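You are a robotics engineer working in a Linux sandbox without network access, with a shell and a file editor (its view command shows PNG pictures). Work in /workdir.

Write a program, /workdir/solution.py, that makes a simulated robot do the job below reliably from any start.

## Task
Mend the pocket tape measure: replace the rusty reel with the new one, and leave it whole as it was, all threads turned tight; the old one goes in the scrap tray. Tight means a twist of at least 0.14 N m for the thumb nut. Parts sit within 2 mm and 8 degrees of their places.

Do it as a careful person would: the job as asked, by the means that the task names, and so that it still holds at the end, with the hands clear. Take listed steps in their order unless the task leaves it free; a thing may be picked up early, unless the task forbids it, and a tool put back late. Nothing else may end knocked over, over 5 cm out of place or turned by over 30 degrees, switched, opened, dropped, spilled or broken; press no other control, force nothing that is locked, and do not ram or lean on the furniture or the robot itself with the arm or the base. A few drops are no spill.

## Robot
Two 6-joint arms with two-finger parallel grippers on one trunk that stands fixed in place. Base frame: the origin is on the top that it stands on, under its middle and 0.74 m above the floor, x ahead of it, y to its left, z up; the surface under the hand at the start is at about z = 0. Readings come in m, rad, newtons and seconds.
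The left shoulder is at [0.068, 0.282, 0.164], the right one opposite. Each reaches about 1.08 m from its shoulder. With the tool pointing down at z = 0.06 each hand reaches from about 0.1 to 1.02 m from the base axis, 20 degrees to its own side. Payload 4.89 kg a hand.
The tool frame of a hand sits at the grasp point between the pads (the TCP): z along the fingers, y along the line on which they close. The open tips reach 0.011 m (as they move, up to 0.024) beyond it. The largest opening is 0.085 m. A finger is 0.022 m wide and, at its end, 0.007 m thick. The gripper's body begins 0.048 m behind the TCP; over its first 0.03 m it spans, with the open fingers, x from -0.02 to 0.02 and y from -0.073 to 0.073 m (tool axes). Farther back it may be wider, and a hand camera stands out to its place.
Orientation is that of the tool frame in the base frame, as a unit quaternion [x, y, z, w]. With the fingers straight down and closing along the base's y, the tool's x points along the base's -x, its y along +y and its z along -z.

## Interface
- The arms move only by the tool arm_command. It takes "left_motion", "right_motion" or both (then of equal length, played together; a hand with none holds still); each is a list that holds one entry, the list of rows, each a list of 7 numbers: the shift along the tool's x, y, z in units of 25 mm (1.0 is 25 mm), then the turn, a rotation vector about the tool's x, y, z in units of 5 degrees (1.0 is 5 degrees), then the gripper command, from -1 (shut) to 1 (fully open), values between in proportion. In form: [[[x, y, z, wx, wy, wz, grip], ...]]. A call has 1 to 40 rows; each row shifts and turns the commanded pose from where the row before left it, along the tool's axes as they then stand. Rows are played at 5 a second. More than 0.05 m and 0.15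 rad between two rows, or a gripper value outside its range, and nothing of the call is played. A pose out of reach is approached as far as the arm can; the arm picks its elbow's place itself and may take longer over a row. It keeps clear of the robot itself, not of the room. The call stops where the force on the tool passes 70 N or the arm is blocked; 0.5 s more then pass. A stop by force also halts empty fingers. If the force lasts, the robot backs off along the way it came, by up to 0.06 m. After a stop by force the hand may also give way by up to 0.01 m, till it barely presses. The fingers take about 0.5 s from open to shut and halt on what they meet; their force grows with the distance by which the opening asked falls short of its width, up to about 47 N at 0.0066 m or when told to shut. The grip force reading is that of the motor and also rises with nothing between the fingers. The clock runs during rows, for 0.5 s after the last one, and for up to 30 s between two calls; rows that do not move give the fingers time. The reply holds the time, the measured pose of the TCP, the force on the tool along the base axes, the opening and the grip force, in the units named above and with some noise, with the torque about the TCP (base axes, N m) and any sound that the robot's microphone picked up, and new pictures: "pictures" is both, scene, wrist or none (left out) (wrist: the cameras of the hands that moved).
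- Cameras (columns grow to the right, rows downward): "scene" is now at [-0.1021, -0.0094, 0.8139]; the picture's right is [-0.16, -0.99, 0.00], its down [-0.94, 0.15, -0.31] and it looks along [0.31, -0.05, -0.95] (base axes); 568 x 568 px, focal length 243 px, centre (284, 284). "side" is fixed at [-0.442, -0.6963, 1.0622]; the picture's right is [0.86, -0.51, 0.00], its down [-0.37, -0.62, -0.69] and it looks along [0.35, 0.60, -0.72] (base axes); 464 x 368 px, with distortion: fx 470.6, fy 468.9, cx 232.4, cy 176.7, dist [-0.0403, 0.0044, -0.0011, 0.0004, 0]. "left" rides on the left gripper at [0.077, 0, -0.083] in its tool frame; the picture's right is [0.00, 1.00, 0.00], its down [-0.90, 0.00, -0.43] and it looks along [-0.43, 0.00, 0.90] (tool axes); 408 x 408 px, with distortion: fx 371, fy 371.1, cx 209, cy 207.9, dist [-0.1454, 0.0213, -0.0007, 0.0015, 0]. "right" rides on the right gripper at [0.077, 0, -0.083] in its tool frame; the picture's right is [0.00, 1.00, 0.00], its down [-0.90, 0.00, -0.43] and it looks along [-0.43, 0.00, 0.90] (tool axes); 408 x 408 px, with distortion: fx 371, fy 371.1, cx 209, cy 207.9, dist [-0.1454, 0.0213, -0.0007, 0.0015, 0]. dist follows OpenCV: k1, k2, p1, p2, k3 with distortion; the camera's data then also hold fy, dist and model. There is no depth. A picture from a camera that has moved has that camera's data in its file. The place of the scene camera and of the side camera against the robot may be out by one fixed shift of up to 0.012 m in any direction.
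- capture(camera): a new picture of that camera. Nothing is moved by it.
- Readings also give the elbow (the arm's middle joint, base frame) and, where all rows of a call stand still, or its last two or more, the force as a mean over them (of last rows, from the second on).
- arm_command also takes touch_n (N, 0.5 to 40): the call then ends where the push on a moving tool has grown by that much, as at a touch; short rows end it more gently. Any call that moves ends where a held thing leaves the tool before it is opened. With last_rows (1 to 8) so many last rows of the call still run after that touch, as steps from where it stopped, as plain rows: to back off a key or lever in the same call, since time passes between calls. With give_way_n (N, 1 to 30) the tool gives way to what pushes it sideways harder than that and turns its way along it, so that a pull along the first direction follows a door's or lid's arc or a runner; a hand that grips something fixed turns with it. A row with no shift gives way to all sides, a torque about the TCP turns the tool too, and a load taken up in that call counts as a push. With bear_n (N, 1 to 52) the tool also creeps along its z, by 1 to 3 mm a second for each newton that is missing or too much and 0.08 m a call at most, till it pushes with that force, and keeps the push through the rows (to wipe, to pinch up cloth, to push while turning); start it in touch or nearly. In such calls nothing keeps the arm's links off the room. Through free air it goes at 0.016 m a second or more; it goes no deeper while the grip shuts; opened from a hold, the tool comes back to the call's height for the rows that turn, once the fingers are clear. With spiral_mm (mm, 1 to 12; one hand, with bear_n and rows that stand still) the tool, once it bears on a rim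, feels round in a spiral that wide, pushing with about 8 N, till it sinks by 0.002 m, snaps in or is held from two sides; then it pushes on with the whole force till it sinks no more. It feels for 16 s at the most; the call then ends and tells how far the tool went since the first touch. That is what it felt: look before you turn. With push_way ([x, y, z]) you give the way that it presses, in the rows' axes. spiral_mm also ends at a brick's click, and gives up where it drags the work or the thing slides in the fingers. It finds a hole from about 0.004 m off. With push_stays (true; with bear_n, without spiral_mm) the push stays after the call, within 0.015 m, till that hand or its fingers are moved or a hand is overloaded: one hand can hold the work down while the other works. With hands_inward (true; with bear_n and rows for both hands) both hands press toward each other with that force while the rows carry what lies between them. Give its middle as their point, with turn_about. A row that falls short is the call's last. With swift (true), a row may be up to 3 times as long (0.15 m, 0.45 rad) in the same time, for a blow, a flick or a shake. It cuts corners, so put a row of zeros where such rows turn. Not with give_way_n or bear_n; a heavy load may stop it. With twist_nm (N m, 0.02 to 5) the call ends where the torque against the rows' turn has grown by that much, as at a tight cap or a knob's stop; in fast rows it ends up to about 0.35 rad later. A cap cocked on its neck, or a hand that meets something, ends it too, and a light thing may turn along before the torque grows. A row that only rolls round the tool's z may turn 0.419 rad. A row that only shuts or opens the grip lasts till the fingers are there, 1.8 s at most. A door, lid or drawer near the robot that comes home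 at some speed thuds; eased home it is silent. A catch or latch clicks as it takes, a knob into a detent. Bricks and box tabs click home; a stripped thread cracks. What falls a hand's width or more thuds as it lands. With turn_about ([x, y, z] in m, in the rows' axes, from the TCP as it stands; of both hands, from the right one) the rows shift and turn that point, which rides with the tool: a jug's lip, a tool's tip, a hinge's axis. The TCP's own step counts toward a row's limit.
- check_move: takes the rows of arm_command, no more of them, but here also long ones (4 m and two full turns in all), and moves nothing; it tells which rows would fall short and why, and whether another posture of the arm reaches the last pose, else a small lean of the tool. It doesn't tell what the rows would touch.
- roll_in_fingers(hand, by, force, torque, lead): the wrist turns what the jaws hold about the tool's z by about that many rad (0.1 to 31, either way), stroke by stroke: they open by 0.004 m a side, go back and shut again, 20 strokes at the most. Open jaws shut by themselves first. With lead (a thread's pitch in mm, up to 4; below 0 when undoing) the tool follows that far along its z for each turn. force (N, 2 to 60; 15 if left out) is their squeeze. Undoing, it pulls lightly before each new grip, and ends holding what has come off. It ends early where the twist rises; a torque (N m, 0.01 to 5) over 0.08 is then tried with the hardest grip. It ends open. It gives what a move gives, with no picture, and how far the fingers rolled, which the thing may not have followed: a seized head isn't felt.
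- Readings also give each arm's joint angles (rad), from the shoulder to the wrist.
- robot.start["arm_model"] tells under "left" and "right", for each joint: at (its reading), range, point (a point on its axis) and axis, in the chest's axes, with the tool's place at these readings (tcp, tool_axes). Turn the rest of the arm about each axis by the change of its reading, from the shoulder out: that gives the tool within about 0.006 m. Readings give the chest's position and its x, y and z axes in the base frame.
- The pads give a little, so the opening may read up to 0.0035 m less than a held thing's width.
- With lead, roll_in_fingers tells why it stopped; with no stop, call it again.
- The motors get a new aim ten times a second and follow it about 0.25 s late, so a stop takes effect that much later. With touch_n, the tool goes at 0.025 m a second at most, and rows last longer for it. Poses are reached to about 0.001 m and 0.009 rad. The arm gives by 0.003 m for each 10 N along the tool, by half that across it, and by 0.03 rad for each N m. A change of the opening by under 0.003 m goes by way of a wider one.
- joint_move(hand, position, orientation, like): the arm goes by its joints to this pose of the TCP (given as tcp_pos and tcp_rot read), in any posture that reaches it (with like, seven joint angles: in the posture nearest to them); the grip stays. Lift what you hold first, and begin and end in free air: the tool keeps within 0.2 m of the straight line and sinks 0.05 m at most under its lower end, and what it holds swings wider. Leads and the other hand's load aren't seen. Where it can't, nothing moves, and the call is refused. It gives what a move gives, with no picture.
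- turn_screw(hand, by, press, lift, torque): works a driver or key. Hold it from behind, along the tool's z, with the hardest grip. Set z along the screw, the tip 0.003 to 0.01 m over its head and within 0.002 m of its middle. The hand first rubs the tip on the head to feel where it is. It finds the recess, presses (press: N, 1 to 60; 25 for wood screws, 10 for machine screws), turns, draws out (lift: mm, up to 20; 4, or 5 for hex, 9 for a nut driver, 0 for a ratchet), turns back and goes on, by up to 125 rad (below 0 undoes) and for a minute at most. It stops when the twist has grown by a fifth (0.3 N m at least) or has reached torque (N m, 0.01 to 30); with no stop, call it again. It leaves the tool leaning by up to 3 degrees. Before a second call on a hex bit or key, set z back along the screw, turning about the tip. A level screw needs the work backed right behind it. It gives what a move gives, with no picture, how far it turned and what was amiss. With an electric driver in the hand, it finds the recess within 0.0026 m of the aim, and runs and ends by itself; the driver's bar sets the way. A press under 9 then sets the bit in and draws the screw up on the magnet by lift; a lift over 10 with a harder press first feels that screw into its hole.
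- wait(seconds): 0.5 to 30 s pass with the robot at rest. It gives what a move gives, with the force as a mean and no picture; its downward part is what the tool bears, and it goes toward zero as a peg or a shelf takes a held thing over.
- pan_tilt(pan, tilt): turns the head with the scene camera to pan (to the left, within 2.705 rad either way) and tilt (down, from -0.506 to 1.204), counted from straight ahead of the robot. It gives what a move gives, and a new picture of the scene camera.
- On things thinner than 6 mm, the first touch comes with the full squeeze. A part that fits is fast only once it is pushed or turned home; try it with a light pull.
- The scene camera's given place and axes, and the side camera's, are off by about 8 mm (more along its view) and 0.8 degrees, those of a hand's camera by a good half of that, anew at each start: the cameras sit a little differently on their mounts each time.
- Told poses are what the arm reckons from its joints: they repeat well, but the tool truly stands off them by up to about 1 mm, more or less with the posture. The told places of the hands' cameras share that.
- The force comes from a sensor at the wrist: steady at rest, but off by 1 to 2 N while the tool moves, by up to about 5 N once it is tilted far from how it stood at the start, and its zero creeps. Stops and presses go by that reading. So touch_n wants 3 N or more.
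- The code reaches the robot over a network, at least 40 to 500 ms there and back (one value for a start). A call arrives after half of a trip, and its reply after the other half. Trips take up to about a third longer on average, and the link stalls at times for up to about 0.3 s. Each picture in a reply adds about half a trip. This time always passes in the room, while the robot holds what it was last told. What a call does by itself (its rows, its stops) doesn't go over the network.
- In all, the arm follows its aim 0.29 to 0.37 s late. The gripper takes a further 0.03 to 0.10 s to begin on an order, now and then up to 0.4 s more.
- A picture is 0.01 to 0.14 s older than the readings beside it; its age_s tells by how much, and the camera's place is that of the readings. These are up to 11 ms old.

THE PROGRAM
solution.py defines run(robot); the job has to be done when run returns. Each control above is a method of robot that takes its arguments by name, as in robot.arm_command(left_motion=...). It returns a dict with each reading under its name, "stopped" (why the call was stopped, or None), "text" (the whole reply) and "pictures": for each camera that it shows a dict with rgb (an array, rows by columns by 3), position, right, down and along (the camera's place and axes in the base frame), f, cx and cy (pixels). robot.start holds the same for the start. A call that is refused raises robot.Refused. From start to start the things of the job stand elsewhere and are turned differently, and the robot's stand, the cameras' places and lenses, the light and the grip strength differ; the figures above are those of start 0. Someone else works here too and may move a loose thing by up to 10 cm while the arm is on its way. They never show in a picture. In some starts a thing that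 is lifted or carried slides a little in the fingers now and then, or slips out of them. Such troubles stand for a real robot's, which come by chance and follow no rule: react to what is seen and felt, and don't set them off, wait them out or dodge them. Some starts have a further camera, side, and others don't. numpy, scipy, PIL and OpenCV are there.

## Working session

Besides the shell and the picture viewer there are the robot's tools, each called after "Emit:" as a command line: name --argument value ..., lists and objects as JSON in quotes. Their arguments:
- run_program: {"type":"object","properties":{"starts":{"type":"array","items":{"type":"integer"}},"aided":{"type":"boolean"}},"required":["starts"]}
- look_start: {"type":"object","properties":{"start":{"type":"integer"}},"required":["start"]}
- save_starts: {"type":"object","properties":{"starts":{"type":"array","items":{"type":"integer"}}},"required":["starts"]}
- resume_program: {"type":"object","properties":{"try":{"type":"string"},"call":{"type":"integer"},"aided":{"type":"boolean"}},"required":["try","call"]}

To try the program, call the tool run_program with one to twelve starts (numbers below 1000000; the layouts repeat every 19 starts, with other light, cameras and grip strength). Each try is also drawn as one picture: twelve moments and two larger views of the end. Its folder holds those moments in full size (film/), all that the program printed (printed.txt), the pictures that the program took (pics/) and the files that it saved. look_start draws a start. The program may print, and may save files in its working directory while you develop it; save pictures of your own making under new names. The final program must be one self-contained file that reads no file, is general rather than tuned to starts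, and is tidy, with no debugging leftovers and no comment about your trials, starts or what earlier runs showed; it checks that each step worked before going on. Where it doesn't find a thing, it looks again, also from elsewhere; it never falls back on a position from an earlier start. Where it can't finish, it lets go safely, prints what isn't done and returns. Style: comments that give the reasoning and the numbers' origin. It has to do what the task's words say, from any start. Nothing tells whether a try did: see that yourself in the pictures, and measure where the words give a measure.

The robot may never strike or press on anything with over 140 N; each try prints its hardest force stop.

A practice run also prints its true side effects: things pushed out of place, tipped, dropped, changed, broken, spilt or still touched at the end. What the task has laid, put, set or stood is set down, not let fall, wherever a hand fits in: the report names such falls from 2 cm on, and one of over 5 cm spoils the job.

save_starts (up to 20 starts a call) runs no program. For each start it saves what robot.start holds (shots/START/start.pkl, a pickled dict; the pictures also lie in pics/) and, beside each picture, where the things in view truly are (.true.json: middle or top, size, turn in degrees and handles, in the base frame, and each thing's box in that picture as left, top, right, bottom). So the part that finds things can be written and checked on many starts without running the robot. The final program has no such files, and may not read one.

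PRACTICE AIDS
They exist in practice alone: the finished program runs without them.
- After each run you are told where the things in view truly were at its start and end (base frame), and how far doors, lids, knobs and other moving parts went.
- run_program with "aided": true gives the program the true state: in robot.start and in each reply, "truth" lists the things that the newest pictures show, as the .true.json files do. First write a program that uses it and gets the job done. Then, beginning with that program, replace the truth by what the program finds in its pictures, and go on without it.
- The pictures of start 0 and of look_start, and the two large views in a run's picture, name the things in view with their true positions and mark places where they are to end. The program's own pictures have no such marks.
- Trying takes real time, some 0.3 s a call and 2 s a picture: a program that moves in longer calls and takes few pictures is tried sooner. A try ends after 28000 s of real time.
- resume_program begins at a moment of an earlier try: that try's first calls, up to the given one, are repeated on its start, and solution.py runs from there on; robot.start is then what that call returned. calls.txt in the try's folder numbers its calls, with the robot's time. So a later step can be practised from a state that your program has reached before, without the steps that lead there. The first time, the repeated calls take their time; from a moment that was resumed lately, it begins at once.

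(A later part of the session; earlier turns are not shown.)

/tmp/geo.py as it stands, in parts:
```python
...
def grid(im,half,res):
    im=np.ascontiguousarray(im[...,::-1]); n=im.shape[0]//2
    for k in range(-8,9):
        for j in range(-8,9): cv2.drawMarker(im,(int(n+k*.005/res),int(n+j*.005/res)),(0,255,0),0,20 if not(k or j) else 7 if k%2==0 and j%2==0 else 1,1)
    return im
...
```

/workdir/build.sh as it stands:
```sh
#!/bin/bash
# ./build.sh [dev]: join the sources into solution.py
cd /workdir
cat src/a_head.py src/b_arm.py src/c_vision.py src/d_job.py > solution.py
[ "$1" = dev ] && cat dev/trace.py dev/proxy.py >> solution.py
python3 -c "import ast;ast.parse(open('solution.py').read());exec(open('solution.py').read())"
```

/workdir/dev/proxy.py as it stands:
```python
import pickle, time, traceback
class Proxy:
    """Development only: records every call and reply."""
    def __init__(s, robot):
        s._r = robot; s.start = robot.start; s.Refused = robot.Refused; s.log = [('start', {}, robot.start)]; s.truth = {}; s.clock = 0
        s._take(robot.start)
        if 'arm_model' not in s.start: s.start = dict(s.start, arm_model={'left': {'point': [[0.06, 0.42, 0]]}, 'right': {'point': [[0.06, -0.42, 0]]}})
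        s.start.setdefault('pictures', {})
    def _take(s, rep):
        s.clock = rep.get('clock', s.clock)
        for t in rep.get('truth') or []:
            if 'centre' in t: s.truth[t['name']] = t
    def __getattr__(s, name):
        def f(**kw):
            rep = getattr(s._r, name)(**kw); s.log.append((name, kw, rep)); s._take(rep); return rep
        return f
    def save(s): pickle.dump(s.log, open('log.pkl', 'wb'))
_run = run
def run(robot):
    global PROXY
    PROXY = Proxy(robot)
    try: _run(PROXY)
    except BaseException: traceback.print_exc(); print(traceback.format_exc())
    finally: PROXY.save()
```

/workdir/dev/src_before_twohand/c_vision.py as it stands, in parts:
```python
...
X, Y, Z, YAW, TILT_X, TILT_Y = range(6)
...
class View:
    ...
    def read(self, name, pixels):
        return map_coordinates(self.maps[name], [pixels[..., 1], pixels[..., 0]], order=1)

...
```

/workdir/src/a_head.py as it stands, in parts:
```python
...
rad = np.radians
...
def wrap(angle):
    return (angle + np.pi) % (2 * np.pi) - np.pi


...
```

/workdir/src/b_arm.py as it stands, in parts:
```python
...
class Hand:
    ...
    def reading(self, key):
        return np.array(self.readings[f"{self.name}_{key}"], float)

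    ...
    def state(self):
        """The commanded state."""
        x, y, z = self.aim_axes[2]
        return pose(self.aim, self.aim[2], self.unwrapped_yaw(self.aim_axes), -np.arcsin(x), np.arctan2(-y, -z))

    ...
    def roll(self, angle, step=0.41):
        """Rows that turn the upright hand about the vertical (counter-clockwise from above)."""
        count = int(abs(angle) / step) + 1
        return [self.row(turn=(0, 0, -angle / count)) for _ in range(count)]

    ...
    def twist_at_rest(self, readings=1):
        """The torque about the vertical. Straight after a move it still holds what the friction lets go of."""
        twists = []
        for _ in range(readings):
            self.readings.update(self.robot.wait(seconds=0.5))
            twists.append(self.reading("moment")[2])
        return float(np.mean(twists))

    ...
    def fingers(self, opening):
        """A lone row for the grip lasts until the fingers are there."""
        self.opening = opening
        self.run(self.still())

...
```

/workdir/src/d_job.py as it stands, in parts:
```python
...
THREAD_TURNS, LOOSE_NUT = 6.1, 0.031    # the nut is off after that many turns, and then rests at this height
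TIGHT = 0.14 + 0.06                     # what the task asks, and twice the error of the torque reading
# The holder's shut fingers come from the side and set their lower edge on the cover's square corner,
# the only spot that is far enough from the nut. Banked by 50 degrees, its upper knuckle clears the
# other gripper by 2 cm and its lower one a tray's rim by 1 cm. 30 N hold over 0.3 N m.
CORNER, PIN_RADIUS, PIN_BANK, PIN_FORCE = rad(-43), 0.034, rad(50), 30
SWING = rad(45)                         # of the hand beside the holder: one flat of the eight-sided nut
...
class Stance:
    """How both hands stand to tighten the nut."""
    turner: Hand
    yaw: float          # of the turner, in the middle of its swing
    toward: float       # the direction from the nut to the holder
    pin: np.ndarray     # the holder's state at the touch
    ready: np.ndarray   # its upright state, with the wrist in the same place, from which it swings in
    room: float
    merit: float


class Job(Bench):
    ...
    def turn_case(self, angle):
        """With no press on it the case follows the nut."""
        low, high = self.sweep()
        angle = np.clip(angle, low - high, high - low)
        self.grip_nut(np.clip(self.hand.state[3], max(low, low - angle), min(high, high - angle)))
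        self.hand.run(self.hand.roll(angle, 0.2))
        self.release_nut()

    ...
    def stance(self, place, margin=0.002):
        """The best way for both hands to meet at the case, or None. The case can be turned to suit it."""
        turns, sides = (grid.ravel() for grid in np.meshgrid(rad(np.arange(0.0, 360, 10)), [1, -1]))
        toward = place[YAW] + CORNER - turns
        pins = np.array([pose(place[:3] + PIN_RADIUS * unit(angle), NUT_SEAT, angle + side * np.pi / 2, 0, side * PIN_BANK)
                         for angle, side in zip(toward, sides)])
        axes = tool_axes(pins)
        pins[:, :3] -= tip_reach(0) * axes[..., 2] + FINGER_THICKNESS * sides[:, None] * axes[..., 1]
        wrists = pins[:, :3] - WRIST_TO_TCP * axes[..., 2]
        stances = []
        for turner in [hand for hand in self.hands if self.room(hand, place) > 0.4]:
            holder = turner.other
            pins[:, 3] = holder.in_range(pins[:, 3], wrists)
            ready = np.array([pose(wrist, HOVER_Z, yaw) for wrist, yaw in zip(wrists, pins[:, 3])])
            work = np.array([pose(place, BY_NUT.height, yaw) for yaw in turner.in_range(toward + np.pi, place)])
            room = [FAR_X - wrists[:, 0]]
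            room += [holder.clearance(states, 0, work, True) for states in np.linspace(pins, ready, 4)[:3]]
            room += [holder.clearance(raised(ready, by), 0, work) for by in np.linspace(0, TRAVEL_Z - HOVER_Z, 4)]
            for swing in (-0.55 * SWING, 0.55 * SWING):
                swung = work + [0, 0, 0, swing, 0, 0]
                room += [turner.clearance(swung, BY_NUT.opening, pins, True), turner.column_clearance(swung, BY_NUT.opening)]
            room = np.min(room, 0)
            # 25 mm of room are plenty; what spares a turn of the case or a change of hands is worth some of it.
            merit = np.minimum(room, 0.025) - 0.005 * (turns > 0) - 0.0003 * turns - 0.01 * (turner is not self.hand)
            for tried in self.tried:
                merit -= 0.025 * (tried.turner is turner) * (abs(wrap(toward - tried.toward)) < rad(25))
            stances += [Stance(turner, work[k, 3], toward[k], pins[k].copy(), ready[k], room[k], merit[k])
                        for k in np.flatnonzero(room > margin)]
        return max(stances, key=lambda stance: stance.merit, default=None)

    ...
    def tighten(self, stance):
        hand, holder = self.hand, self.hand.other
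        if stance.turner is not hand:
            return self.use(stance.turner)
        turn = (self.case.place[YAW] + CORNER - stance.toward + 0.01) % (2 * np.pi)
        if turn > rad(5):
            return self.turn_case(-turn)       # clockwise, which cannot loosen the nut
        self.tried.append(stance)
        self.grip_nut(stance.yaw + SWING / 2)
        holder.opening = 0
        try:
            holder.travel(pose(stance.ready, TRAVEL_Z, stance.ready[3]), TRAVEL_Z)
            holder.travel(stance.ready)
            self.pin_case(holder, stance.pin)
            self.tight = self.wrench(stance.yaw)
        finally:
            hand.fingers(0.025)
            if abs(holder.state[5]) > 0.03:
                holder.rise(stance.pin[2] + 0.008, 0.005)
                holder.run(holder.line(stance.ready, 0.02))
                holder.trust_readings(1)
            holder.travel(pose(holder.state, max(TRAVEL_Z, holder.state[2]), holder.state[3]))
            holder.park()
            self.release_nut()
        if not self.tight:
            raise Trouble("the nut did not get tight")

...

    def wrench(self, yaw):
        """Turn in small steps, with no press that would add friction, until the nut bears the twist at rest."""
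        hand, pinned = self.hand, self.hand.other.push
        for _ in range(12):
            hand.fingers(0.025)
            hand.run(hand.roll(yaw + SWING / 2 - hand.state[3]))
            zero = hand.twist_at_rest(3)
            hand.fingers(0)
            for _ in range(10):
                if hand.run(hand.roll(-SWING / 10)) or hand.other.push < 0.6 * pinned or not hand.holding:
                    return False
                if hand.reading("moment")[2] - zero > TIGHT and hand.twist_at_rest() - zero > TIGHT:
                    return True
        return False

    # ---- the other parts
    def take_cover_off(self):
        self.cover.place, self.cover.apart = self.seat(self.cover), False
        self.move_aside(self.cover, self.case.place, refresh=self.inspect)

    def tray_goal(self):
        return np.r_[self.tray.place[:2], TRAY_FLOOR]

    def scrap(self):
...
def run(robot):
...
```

```bash
cd /workdir && python3 - <<'E'
def sub(f,a,b,n=1):
    s=open(f).read(); assert s.count(a)>=1,(f,a); 
    assert n is None or s.count(a)==n,(f,a,s.count(a)); open(f,'w').write(s.replace(a,b))
def between(f,a,b,new):
    s=open(f).read(); i=s.index(a); j=s.index(b,i); open(f,'w').write(s[:i]+new+s[j:])
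D='src/d_job.py'
sub(D,'''error of the torque reading
''','''error of the torque reading
FIRM = 0.3                              # a little under the twist at which the pads ride over the nut's corners
''')
sub(D,'''    toward: float       # the direction from the nut to the holder
''','''    toward: float       # the direction from the nut to the holder
    turn: float         # how far the case must first be turned clockwise to bring its corner there
''')
sub(D,'''        turns, sides = (grid.ravel() for grid in np.meshgrid(rad(np.arange(0.0, 360, 10)), [1, -1]))
        toward = place[YAW] + CORNER - turns
''','''        toward, sides = (grid.ravel() for grid in np.meshgrid(rad(np.arange(0.0, 360, 7.5)), [1, -1]))
        # The fingertips are wide enough for a corner that is 9 degrees off.
        turns = (place[YAW] + CORNER - toward) % (2 * np.pi)
        turns[abs(wrap(turns)) < rad(9)] = 0
''')
sub(D,"toward[k], pins[k].copy()","toward[k], turns[k], pins[k].copy()")
between(D,"        turn = (self.case.place[YAW] + CORNER - stance.toward","        self.tried.append",'''        if stance.turn:
            return self.turn_case(-stance.turn)     # clockwise, which cannot loosen the nut
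''')
between(D,"    def wrench(self","    # ---- the other parts",'''    def wrench(self, yaw):
        """Turn in small steps, with no press that would add friction, until the nut is tight.

        The nut may catch early and then go on, so the first stroke is always made in full. A weak grip
        may never reach the firm twist; then the nut has to bear the tight one in three strokes.
        """
        hand, pinned, peaks = self.hand, self.hand.other.push, []
        while len(peaks) < 12 and sum(peak > TIGHT for peak in peaks) < 3:
            hand.fingers(0.025)
            hand.run(hand.roll(yaw + SWING / 2 - hand.state[3]))
            zero = hand.twist_at_rest(3)
            hand.fingers(0)
            peaks.append(0.0)
            for _ in range(10):
                if hand.run(hand.roll(-SWING / 10)) or hand.other.push < 0.4 * pinned or not hand.holding:
                    return False
                if hand.reading("moment")[2] - zero > TIGHT:
                    peaks[-1] = max(peaks[-1], hand.twist_at_rest() - zero)
                if peaks[-1] > FIRM and len(peaks) > 1:
                    return True
        return peaks[-1] > TIGHT

''')
E
./build.sh dev
```

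```text
(no output)
```

Emit:
run_program --starts '[19,22,23,26,28,30,31,32,33,34,35,36]' --aided true

```text
start 19: the program ran to its end; ended at 977 s after 594 calls; force stops 0; side effects: none; picture: runs/025_start19/film.png
truly, at the start (base frame, m): tape measure case middle [0.111, 0.011, 0.017], turned -125.0 degrees; new reel middle [0.04, 0.202, 0.013], turned 64.0 degrees; tape measure cover middle [0.111, 0.011, 0.018], turned -125.0 degrees; thumb nut middle [0.112, 0.012, 0.031], turned -125.0 degrees; scrap tray top [-0.006, -0.217, 0.004], turned -73.0 degrees; pocket tape measure leaflet middle [0.298, -0.026, 0.133], turned -100.0 degrees
truly, at the end (base frame, m): tape measure case middle [0.111, 0.013, 0.017], turned -164.0 degrees; new reel middle [0.104, 0.014, 0.012], turned -163.0 degrees; tape measure cover middle [0.11, 0.013, 0.018], turned -164.0 degrees; thumb nut middle [0.112, 0.013, 0.031], turned 93.0 degrees; scrap tray top [-0.006, -0.217, 0.004], turned -73.0 degrees; pocket tape measure leaflet middle [0.298, -0.026, 0.133], turned -100.0 degrees
Trouble: the nut does not come loose
Trouble: the nut does not come loose
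Trouble: the nut does not come loose
Trouble: the fingers did not get down to the cover
Trouble: the grip on the thumb nut failed
The tape measure is mended.

start 22: the program ran to its end; ended at 914 s after 434 calls; force stops 0; side effects: none; picture: runs/025_start22/film.png
truly, at the start (base frame, m): tape measure case middle [0.125, -0.03, 0.017], turned 42.0 degrees; new reel middle [0.024, -0.107, 0.009], turned 67.0 degrees; tape measure cover middle [0.125, -0.03, 0.018], turned 42.0 degrees; thumb nut middle [0.124, -0.031, 0.031], turned 42.0 degrees; rusty reel middle [0.131, -0.028, 0.012], turned 42.0 degrees; scrap tray top [0.028, 0.182, 0.004], turned 64.0 degrees
truly, at the end (base frame, m): tape measure case middle [0.125, -0.032, 0.017], turned 42.0 degrees; new reel middle [0.131, -0.03, 0.012], turned 42.0 degrees; tape measure cover middle [0.125, -0.032, 0.018], turned 42.0 degrees; thumb nut middle [0.124, -0.033, 0.031], turned 154.0 degrees; rusty reel middle [0.027, 0.186, 0.013], turned 5.0 degrees; scrap tray top [0.028, 0.182, 0.004], turned 64.0 degrees; scrap tray middle [0.028, 0.182, 0.013], turned 64.0 degrees
Trouble: the nut does not come loose
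Trouble: the nut does not come loose
Trouble: the nut does not come loose
Trouble: the nut does not come loose
The tape measure is mended.

start 23: the program ran to its end; ended at 705 s after 391 calls; force stops 0; side effects: none; picture: runs/025_start23/film.png
truly, at the start (base frame, m): tape measure case middle [0.199, 0.024, 0.017], turned -74.0 degrees; new reel middle [0.234, 0.156, 0.009], turned -34.0 degrees; tape measure cover middle [0.199, 0.024, 0.018], turned -74.0 degrees; thumb nut middle [0.198, 0.026, 0.031], turned -74.0 degrees; scrap tray top [0.068, -0.188, 0.004], turned -103.0 degrees; pocket tape measure leaflet middle [0.411, 0.066, 0.133], turned -87.0 degrees
truly, at the end (base frame, m): tape measure case middle [0.192, 0.028, 0.017], turned -76.0 degrees; new reel middle [0.191, 0.021, 0.012], turned -79.0 degrees; tape measure cover middle [0.192, 0.028, 0.018], turned -76.0 degrees; thumb nut middle [0.192, 0.029, 0.031], turned 127.0 degrees; rusty reel middle [0.065, -0.182, 0.013], turned 39.0 degrees; scrap tray top [0.068, -0.188, 0.004], turned -103.0 degrees; pocket tape measure leaflet middle [0.411, 0.066, 0.133], turned -87.0 degrees; refill tray middle [0.096, 0.255, 0.006], turned -109.0 degrees
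The tape measure is mended.

start 26: the program ran to its end; ended at 933 s after 403 calls; force stops 0; side effects: none; picture: runs/025_start26/film.png
truly, at the start (base frame, m): tape measure case middle [0.05, 0.126, 0.017], turned -85.0 degrees; new reel middle [0.172, 0.068, 0.009], turned -151.0 degrees; tape measure cover middle [0.05, 0.126, 0.018], turned -85.0 degrees; thumb nut middle [0.05, 0.127, 0.031], turned -85.0 degrees; scrap tray top [0.114, -0.127, 0.004], turned -104.0 degrees; pocket tape measure leaflet middle [0.372, 0.12, 0.133], turned -89.0 degrees
truly, at the end (base frame, m): tape measure case middle [0.051, 0.125, 0.017], turned -41.0 degrees; new reel middle [0.11, -0.116, 0.031], turned -54.0 degrees; tape measure cover middle [-0.054, 0.183, 0.007], turned -40.0 degrees; thumb nut middle [0.14, 0.154, 0.006], turned -82.0 degrees; rusty reel middle [0.118, -0.13, 0.013], turned -42.0 degrees; scrap tray top [0.114, -0.127, 0.004], turned -104.0 degrees; pocket tape measure leaflet middle [0.372, 0.12, 0.133], turned -89.0 degrees; refill tray middle [0.045, 0.284, 0.006], turned -77.0 degrees
Trouble: the new reel slid in the fingers
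Trouble: the left hand lost its load
Trouble: the new reel was not found
Trouble: the new reel was not found
Trouble: the new reel was not found
Trouble: the new reel was not found
Trouble: the new reel was not found
Trouble: the new reel was not found
Not done: the new reel is not in; the tape measure is not screwed shut; the nut is not tight; the tape measure may not lie as it lay

start 28: the program ran to its end; ended at 732 s after 384 calls; force stops 0; side effects: none; picture: runs/025_start28/film.png
truly, at the start (base frame, m): tape measure case middle [0.185, -0.008, 0.017], turned -136.0 degrees; new reel middle [0.235, 0.107, 0.009], turned -138.0 degrees; tape measure cover middle [0.185, -0.008, 0.018], turned -136.0 degrees; thumb nut middle [0.186, -0.008, 0.031], turned -136.0 degrees; scrap tray top [0.177, -0.176, 0.004], turned -64.0 degrees; pocket tape measure leaflet middle [0.436, 0.001, 0.133], turned -93.0 degrees
truly, at the end (base frame, m): tape measure case middle [0.175, 0.01, 0.017], turned -137.0 degrees; new reel middle [0.168, 0.007, 0.012], turned -136.0 degrees; tape measure cover middle [0.175, 0.01, 0.018], turned -137.0 degrees; thumb nut middle [0.176, 0.011, 0.031], turned 65.0 degrees; rusty reel middle [0.182, -0.173, 0.013], turned -88.0 degrees; scrap tray top [0.177, -0.176, 0.004], turned -64.0 degrees; pocket tape measure leaflet middle [0.436, 0.001, 0.133], turned -93.0 degrees; scrap tray middle [0.177, -0.176, 0.013], turned -64.0 degrees
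The tape measure is mended.

start 30: the program ran to its end; ended at 902 s after 549 calls; force stops 0; side effects: none; picture: runs/025_start30/film.png
truly, at the start (base frame, m): tape measure case middle [0.244, 0.129, 0.017], turned -137.0 degrees; new reel middle [0.179, 0.346, 0.009], turned 49.0 degrees; tape measure cover middle [0.244, 0.129, 0.018], turned -137.0 degrees; thumb nut middle [0.245, 0.129, 0.031], turned -137.0 degrees; rusty reel middle [0.238, 0.127, 0.012], turned -137.0 degrees; scrap tray top [0.08, -0.194, 0.004], turned -101.0 degrees; pocket tape measure leaflet middle [0.428, -0.089, 0.133], turned -83.0 degrees; refill tray middle [0.072, 0.192, 0.006], turned -100.0 degrees; blue tray middle [0.213, 0.833, 0.015], turned -90.0 degrees
truly, at the end (base frame, m): tape measure case middle [0.245, 0.128, 0.017], turned -137.0 degrees; new reel middle [0.237, 0.127, 0.012], turned -140.0 degrees; tape measure cover middle [0.245, 0.128, 0.018], turned -137.0 degrees; thumb nut middle [0.245, 0.129, 0.031], turned 110.0 degrees; rusty reel middle [0.081, -0.191, 0.013], turned -56.0 degrees; scrap tray top [0.08, -0.194, 0.004], turned -101.0 degrees; pocket tape measure leaflet middle [0.428, -0.089, 0.133], turned -83.0 degrees; scrap tray middle [0.08, -0.194, 0.013], turned -101.0 degrees
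Trouble: the nut does not come loose
Trouble: the nut does not come loose
Trouble: the nut does not come loose
Trouble: the nut does not come loose
Trouble: the nut does not come loose
Trouble: the nut does not come loose
Trouble: the right hand lost its load
Trouble: the cover stuck 2 mm over its seat
The tape measure is mended.

start 31: the program ran to its end; ended at 746 s after 447 calls; force stops 0; side effects: none; picture: runs/025_start31/film.png
truly, at the start (base frame, m): tape measure case middle [0.14, 0.042, 0.017], turned -94.0 degrees; new reel middle [0.253, 0.023, 0.009], turned -66.0 degrees; tape measure cover middle [0.14, 0.042, 0.018], turned -94.0 degrees; thumb nut middle [0.141, 0.043, 0.031], turned -94.0 degrees; scrap tray top [0.129, -0.146, 0.004], turned -74.0 degrees; pocket tape measure leaflet middle [0.419, 0.152, 0.133], turned -86.0 degrees
truly, at the end (base frame, m): tape measure case middle [0.143, 0.043, 0.017], turned -95.0 degrees; new reel middle [0.14, 0.037, 0.012], turned -94.0 degrees; tape measure cover middle [0.143, 0.043, 0.018], turned -94.0 degrees; thumb nut middle [0.143, 0.044, 0.031], turned 124.0 degrees; rusty reel middle [0.132, -0.142, 0.013], turned -43.0 degrees; scrap tray top [0.129, -0.146, 0.004], turned -74.0 degrees; scrap tray middle [0.129, -0.146, 0.013], turned -74.0 degrees
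The tape measure is mended.

start 32: the program ran to its end; ended at 887 s after 486 calls; force stops 0; side effects: none; picture: runs/025_start32/film.png
truly, at the start (base frame, m): tape measure case middle [0.007, 0.107, 0.017], turned -39.0 degrees; new reel middle [0.171, 0.177, 0.009], turned 84.0 degrees; tape measure cover middle [0.007, 0.107, 0.018], turned -39.0 degrees; thumb nut middle [0.006, 0.108, 0.031], turned -39.0 degrees; scrap tray top [0.044, -0.139, 0.004], turned -89.0 degrees; pocket tape measure leaflet middle [0.367, 0.089, 0.133], turned -105.0 degrees
truly, at the end (base frame, m): tape measure case middle [0.007, 0.107, 0.017], turned -39.0 degrees; new reel middle [0.01, 0.1, 0.012], turned -41.0 degrees; tape measure cover middle [0.007, 0.107, 0.018], turned -39.0 degrees; thumb nut middle [0.006, 0.108, 0.031], turned -151.0 degrees; rusty reel middle [0.044, -0.141, 0.013], turned 144.0 degrees; scrap tray top [0.044, -0.139, 0.004], turned -89.0 degrees; pocket tape measure leaflet middle [0.367, 0.089, 0.133], turned -105.0 degrees; refill tray middle [0.038, 0.256, 0.006], turned -108.0 degrees
Trouble: the nut does not come loose
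Trouble: the nut does not come loose
Trouble: the nut does not come loose
Trouble: the nut does not come loose
The tape measure is mended.

start 33: the program ran to its end; ended at 1369 s after 689 calls; force stops 0; side effects: none; picture: runs/025_start33/film.png
truly, at the start (base frame, m): tape measure case middle [0.224, 0.129, 0.017], turned -122.0 degrees; new reel middle [0.234, -0.015, 0.009], turned -161.0 degrees; tape measure cover middle [0.224, 0.129, 0.018], turned -122.0 degrees; thumb nut middle [0.225, 0.13, 0.031], turned -122.0 degrees; scrap tray top [0.142, -0.169, 0.004], turned -121.0 degrees; pocket tape measure leaflet middle [0.421, 0.034, 0.133], turned -92.0 degrees
truly, at the end (base frame, m): tape measure case middle [0.222, 0.133, 0.017], turned -69.0 degrees; new reel middle [0.222, 0.125, 0.012], turned -69.0 degrees; tape measure cover middle [0.222, 0.132, 0.018], turned -69.0 degrees; thumb nut middle [0.194, 0.058, 0.009], turned 106.0 degrees; rusty reel middle [0.139, -0.168, 0.013], turned -18.0 degrees; scrap tray top [0.141, -0.172, 0.004], turned -121.0 degrees; pocket tape measure leaflet middle [0.421, 0.034, 0.133], turned -92.0 degrees; scrap tray middle [0.141, -0.172, 0.013], turned -121.0 degrees
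Trouble: the right hand lost its load
Trouble: the fingers did not get down to the rusty reel
Trouble: the fingers did not get down to the rusty reel
Trouble: the fingers did not get down to the rusty reel
Trouble: the right hand lost its load
Trouble: the thumb nut was not found
Trouble: the thumb nut was not found
Trouble: the thumb nut was not found
Trouble: the thumb nut was not found
Trouble: the thumb nut was not found
Trouble: the thumb nut was not found
Trouble: the thumb nut was not found
Not done: the tape measure is not screwed shut; the nut is not tight; the tape measure may not lie as it lay

start 34: the program ran to its end; ended at 742 s after 449 calls; force stops 0; side effects: none; picture: runs/025_start34/film.png
truly, at the start (base frame, m): tape measure case middle [0.228, 0.094, 0.017], turned -121.0 degrees; new reel middle [0.11, 0.208, 0.013], turned -165.0 degrees; tape measure cover middle [0.228, 0.094, 0.018], turned -121.0 degrees; thumb nut middle [0.229, 0.095, 0.031], turned -121.0 degrees; rusty reel middle [0.222, 0.09, 0.012], turned -121.0 degrees; scrap tray top [0.126, -0.172, 0.004], turned -80.0 degrees; pocket tape measure leaflet middle [0.403, 0.045, 0.133], turned -85.0 degrees
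truly, at the end (base frame, m): tape measure case middle [0.228, 0.094, 0.017], turned -121.0 degrees; new reel middle [0.222, 0.091, 0.012], turned -121.0 degrees; tape measure cover middle [0.228, 0.094, 0.018], turned -121.0 degrees; thumb nut middle [0.229, 0.095, 0.031], turned 37.0 degrees; rusty reel middle [0.129, -0.168, 0.013], turned -56.0 degrees; scrap tray top [0.126, -0.172, 0.004], turned -80.0 degrees; pocket tape measure leaflet middle [0.403, 0.045, 0.133], turned -85.0 degrees; refill tray middle [0.118, 0.238, 0.006], turned -83.0 degrees
Trouble: the thumb nut slipped out
Trouble: the thumb nut slid in the fingers
The tape measure is mended.

start 35: the program ran to its end; ended at 858 s after 470 calls; force stops 0; side effects: none; picture: runs/025_start35/film.png
truly, at the start (base frame, m): tape measure case middle [0.109, -0.023, 0.017], turned -39.0 degrees; new reel middle [0.042, 0.148, 0.013], turned -82.0 degrees; tape measure cover middle [0.109, -0.023, 0.018], turned -39.0 degrees; thumb nut middle [0.108, -0.022, 0.031], turned -39.0 degrees; scrap tray top [0.056, -0.229, 0.004], turned -118.0 degrees; pocket tape measure leaflet middle [0.331, 0.039, 0.133], turned -96.0 degrees
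truly, at the end (base frame, m): tape measure case middle [0.11, -0.023, 0.017], turned -38.0 degrees; new reel middle [0.113, -0.029, 0.012], turned -39.0 degrees; tape measure cover middle [0.11, -0.023, 0.018], turned -38.0 degrees; thumb nut middle [0.109, -0.022, 0.031], turned 164.0 degrees; rusty reel middle [0.06, -0.234, 0.013], turned -161.0 degrees; scrap tray top [0.056, -0.229, 0.004], turned -118.0 degrees; pocket tape measure leaflet middle [0.331, 0.039, 0.133], turned -96.0 degrees; scrap tray middle [0.056, -0.229, 0.013], turned -118.0 degrees
Trouble: the nut does not come loose
Trouble: the nut does not come loose
Trouble: the nut does not come loose
Trouble: the nut does not come loose
Trouble: the nut does not come loose
The tape measure is mended.

start 36: the program ran to its end; ended at 811 s after 478 calls; force stops 0; side effects: none; picture: runs/025_start36/film.png
truly, at the start (base frame, m): tape measure case middle [0.118, -0.012, 0.017], turned -111.0 degrees; new reel middle [0.097, 0.128, 0.013], turned -93.0 degrees; tape measure cover middle [0.118, -0.012, 0.018], turned -111.0 degrees; thumb nut middle [0.119, -0.011, 0.031], turned -111.0 degrees; scrap tray top [0.064, -0.2, 0.004], turned -81.0 degrees; pocket tape measure leaflet middle [0.425, 0.093, 0.133], turned -74.0 degrees
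truly, at the end (base frame, m): tape measure case middle [0.117, -0.012, 0.017], turned -111.0 degrees; new reel middle [0.112, -0.017, 0.012], turned -112.0 degrees; tape measure cover middle [0.117, -0.012, 0.018], turned -111.0 degrees; thumb nut middle [0.118, -0.011, 0.031], turned 91.0 degrees; rusty reel middle [0.058, -0.199, 0.013], turned 80.0 degrees; scrap tray top [0.064, -0.2, 0.004], turned -81.0 degrees; pocket tape measure leaflet middle [0.425, 0.093, 0.133], turned -74.0 degrees; refill tray middle [0.139, 0.133, 0.006], turned -106.0 degrees
Trouble: the nut does not come loose
Trouble: the nut does not come loose
Trouble: the nut does not come loose
Trouble: the nut does not come loose
Trouble: the nut does not come loose
Trouble: the new reel slid in the fingers
The tape measure is mended.
```

```bash
cd /workdir; ls; ls runs | tail -20; wc -l src/*.py; ls runs/025* | head -50
```

```text
build.sh
dev
pics
runs
shots
solution.py
src
start0
023_start7
023_start9
024_start1
024_start11
024_start14
024_start2
024_start4
024_start9
025_start19
025_start22
025_start23
025_start26
025_start28
025_start30
025_start31
025_start32
025_start33
025_start34
025_start35
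025_start36
   46 src/a_head.py
  373 src/b_arm.py
  377 src/c_vision.py
  866 src/d_job.py
 1662 total
runs/025_start19:
calls.txt
film
film.png
log.pkl
pics
printed.txt
solution.py
trace.txt

runs/025_start22:
calls.txt
film
film.png
log.pkl
pics
printed.txt
solution.py
trace.txt

runs/025_start23:
calls.txt
film
film.png
log.pkl
pics
printed.txt
solution.py
trace.txt

runs/025_start26:
calls.txt
film
film.png
log.pkl
pics
printed.txt
solution.py
trace.txt

runs/025_start28:
calls.txt
film
film.png
log.pkl
pics
printed.txt
solution.py
trace.txt
```

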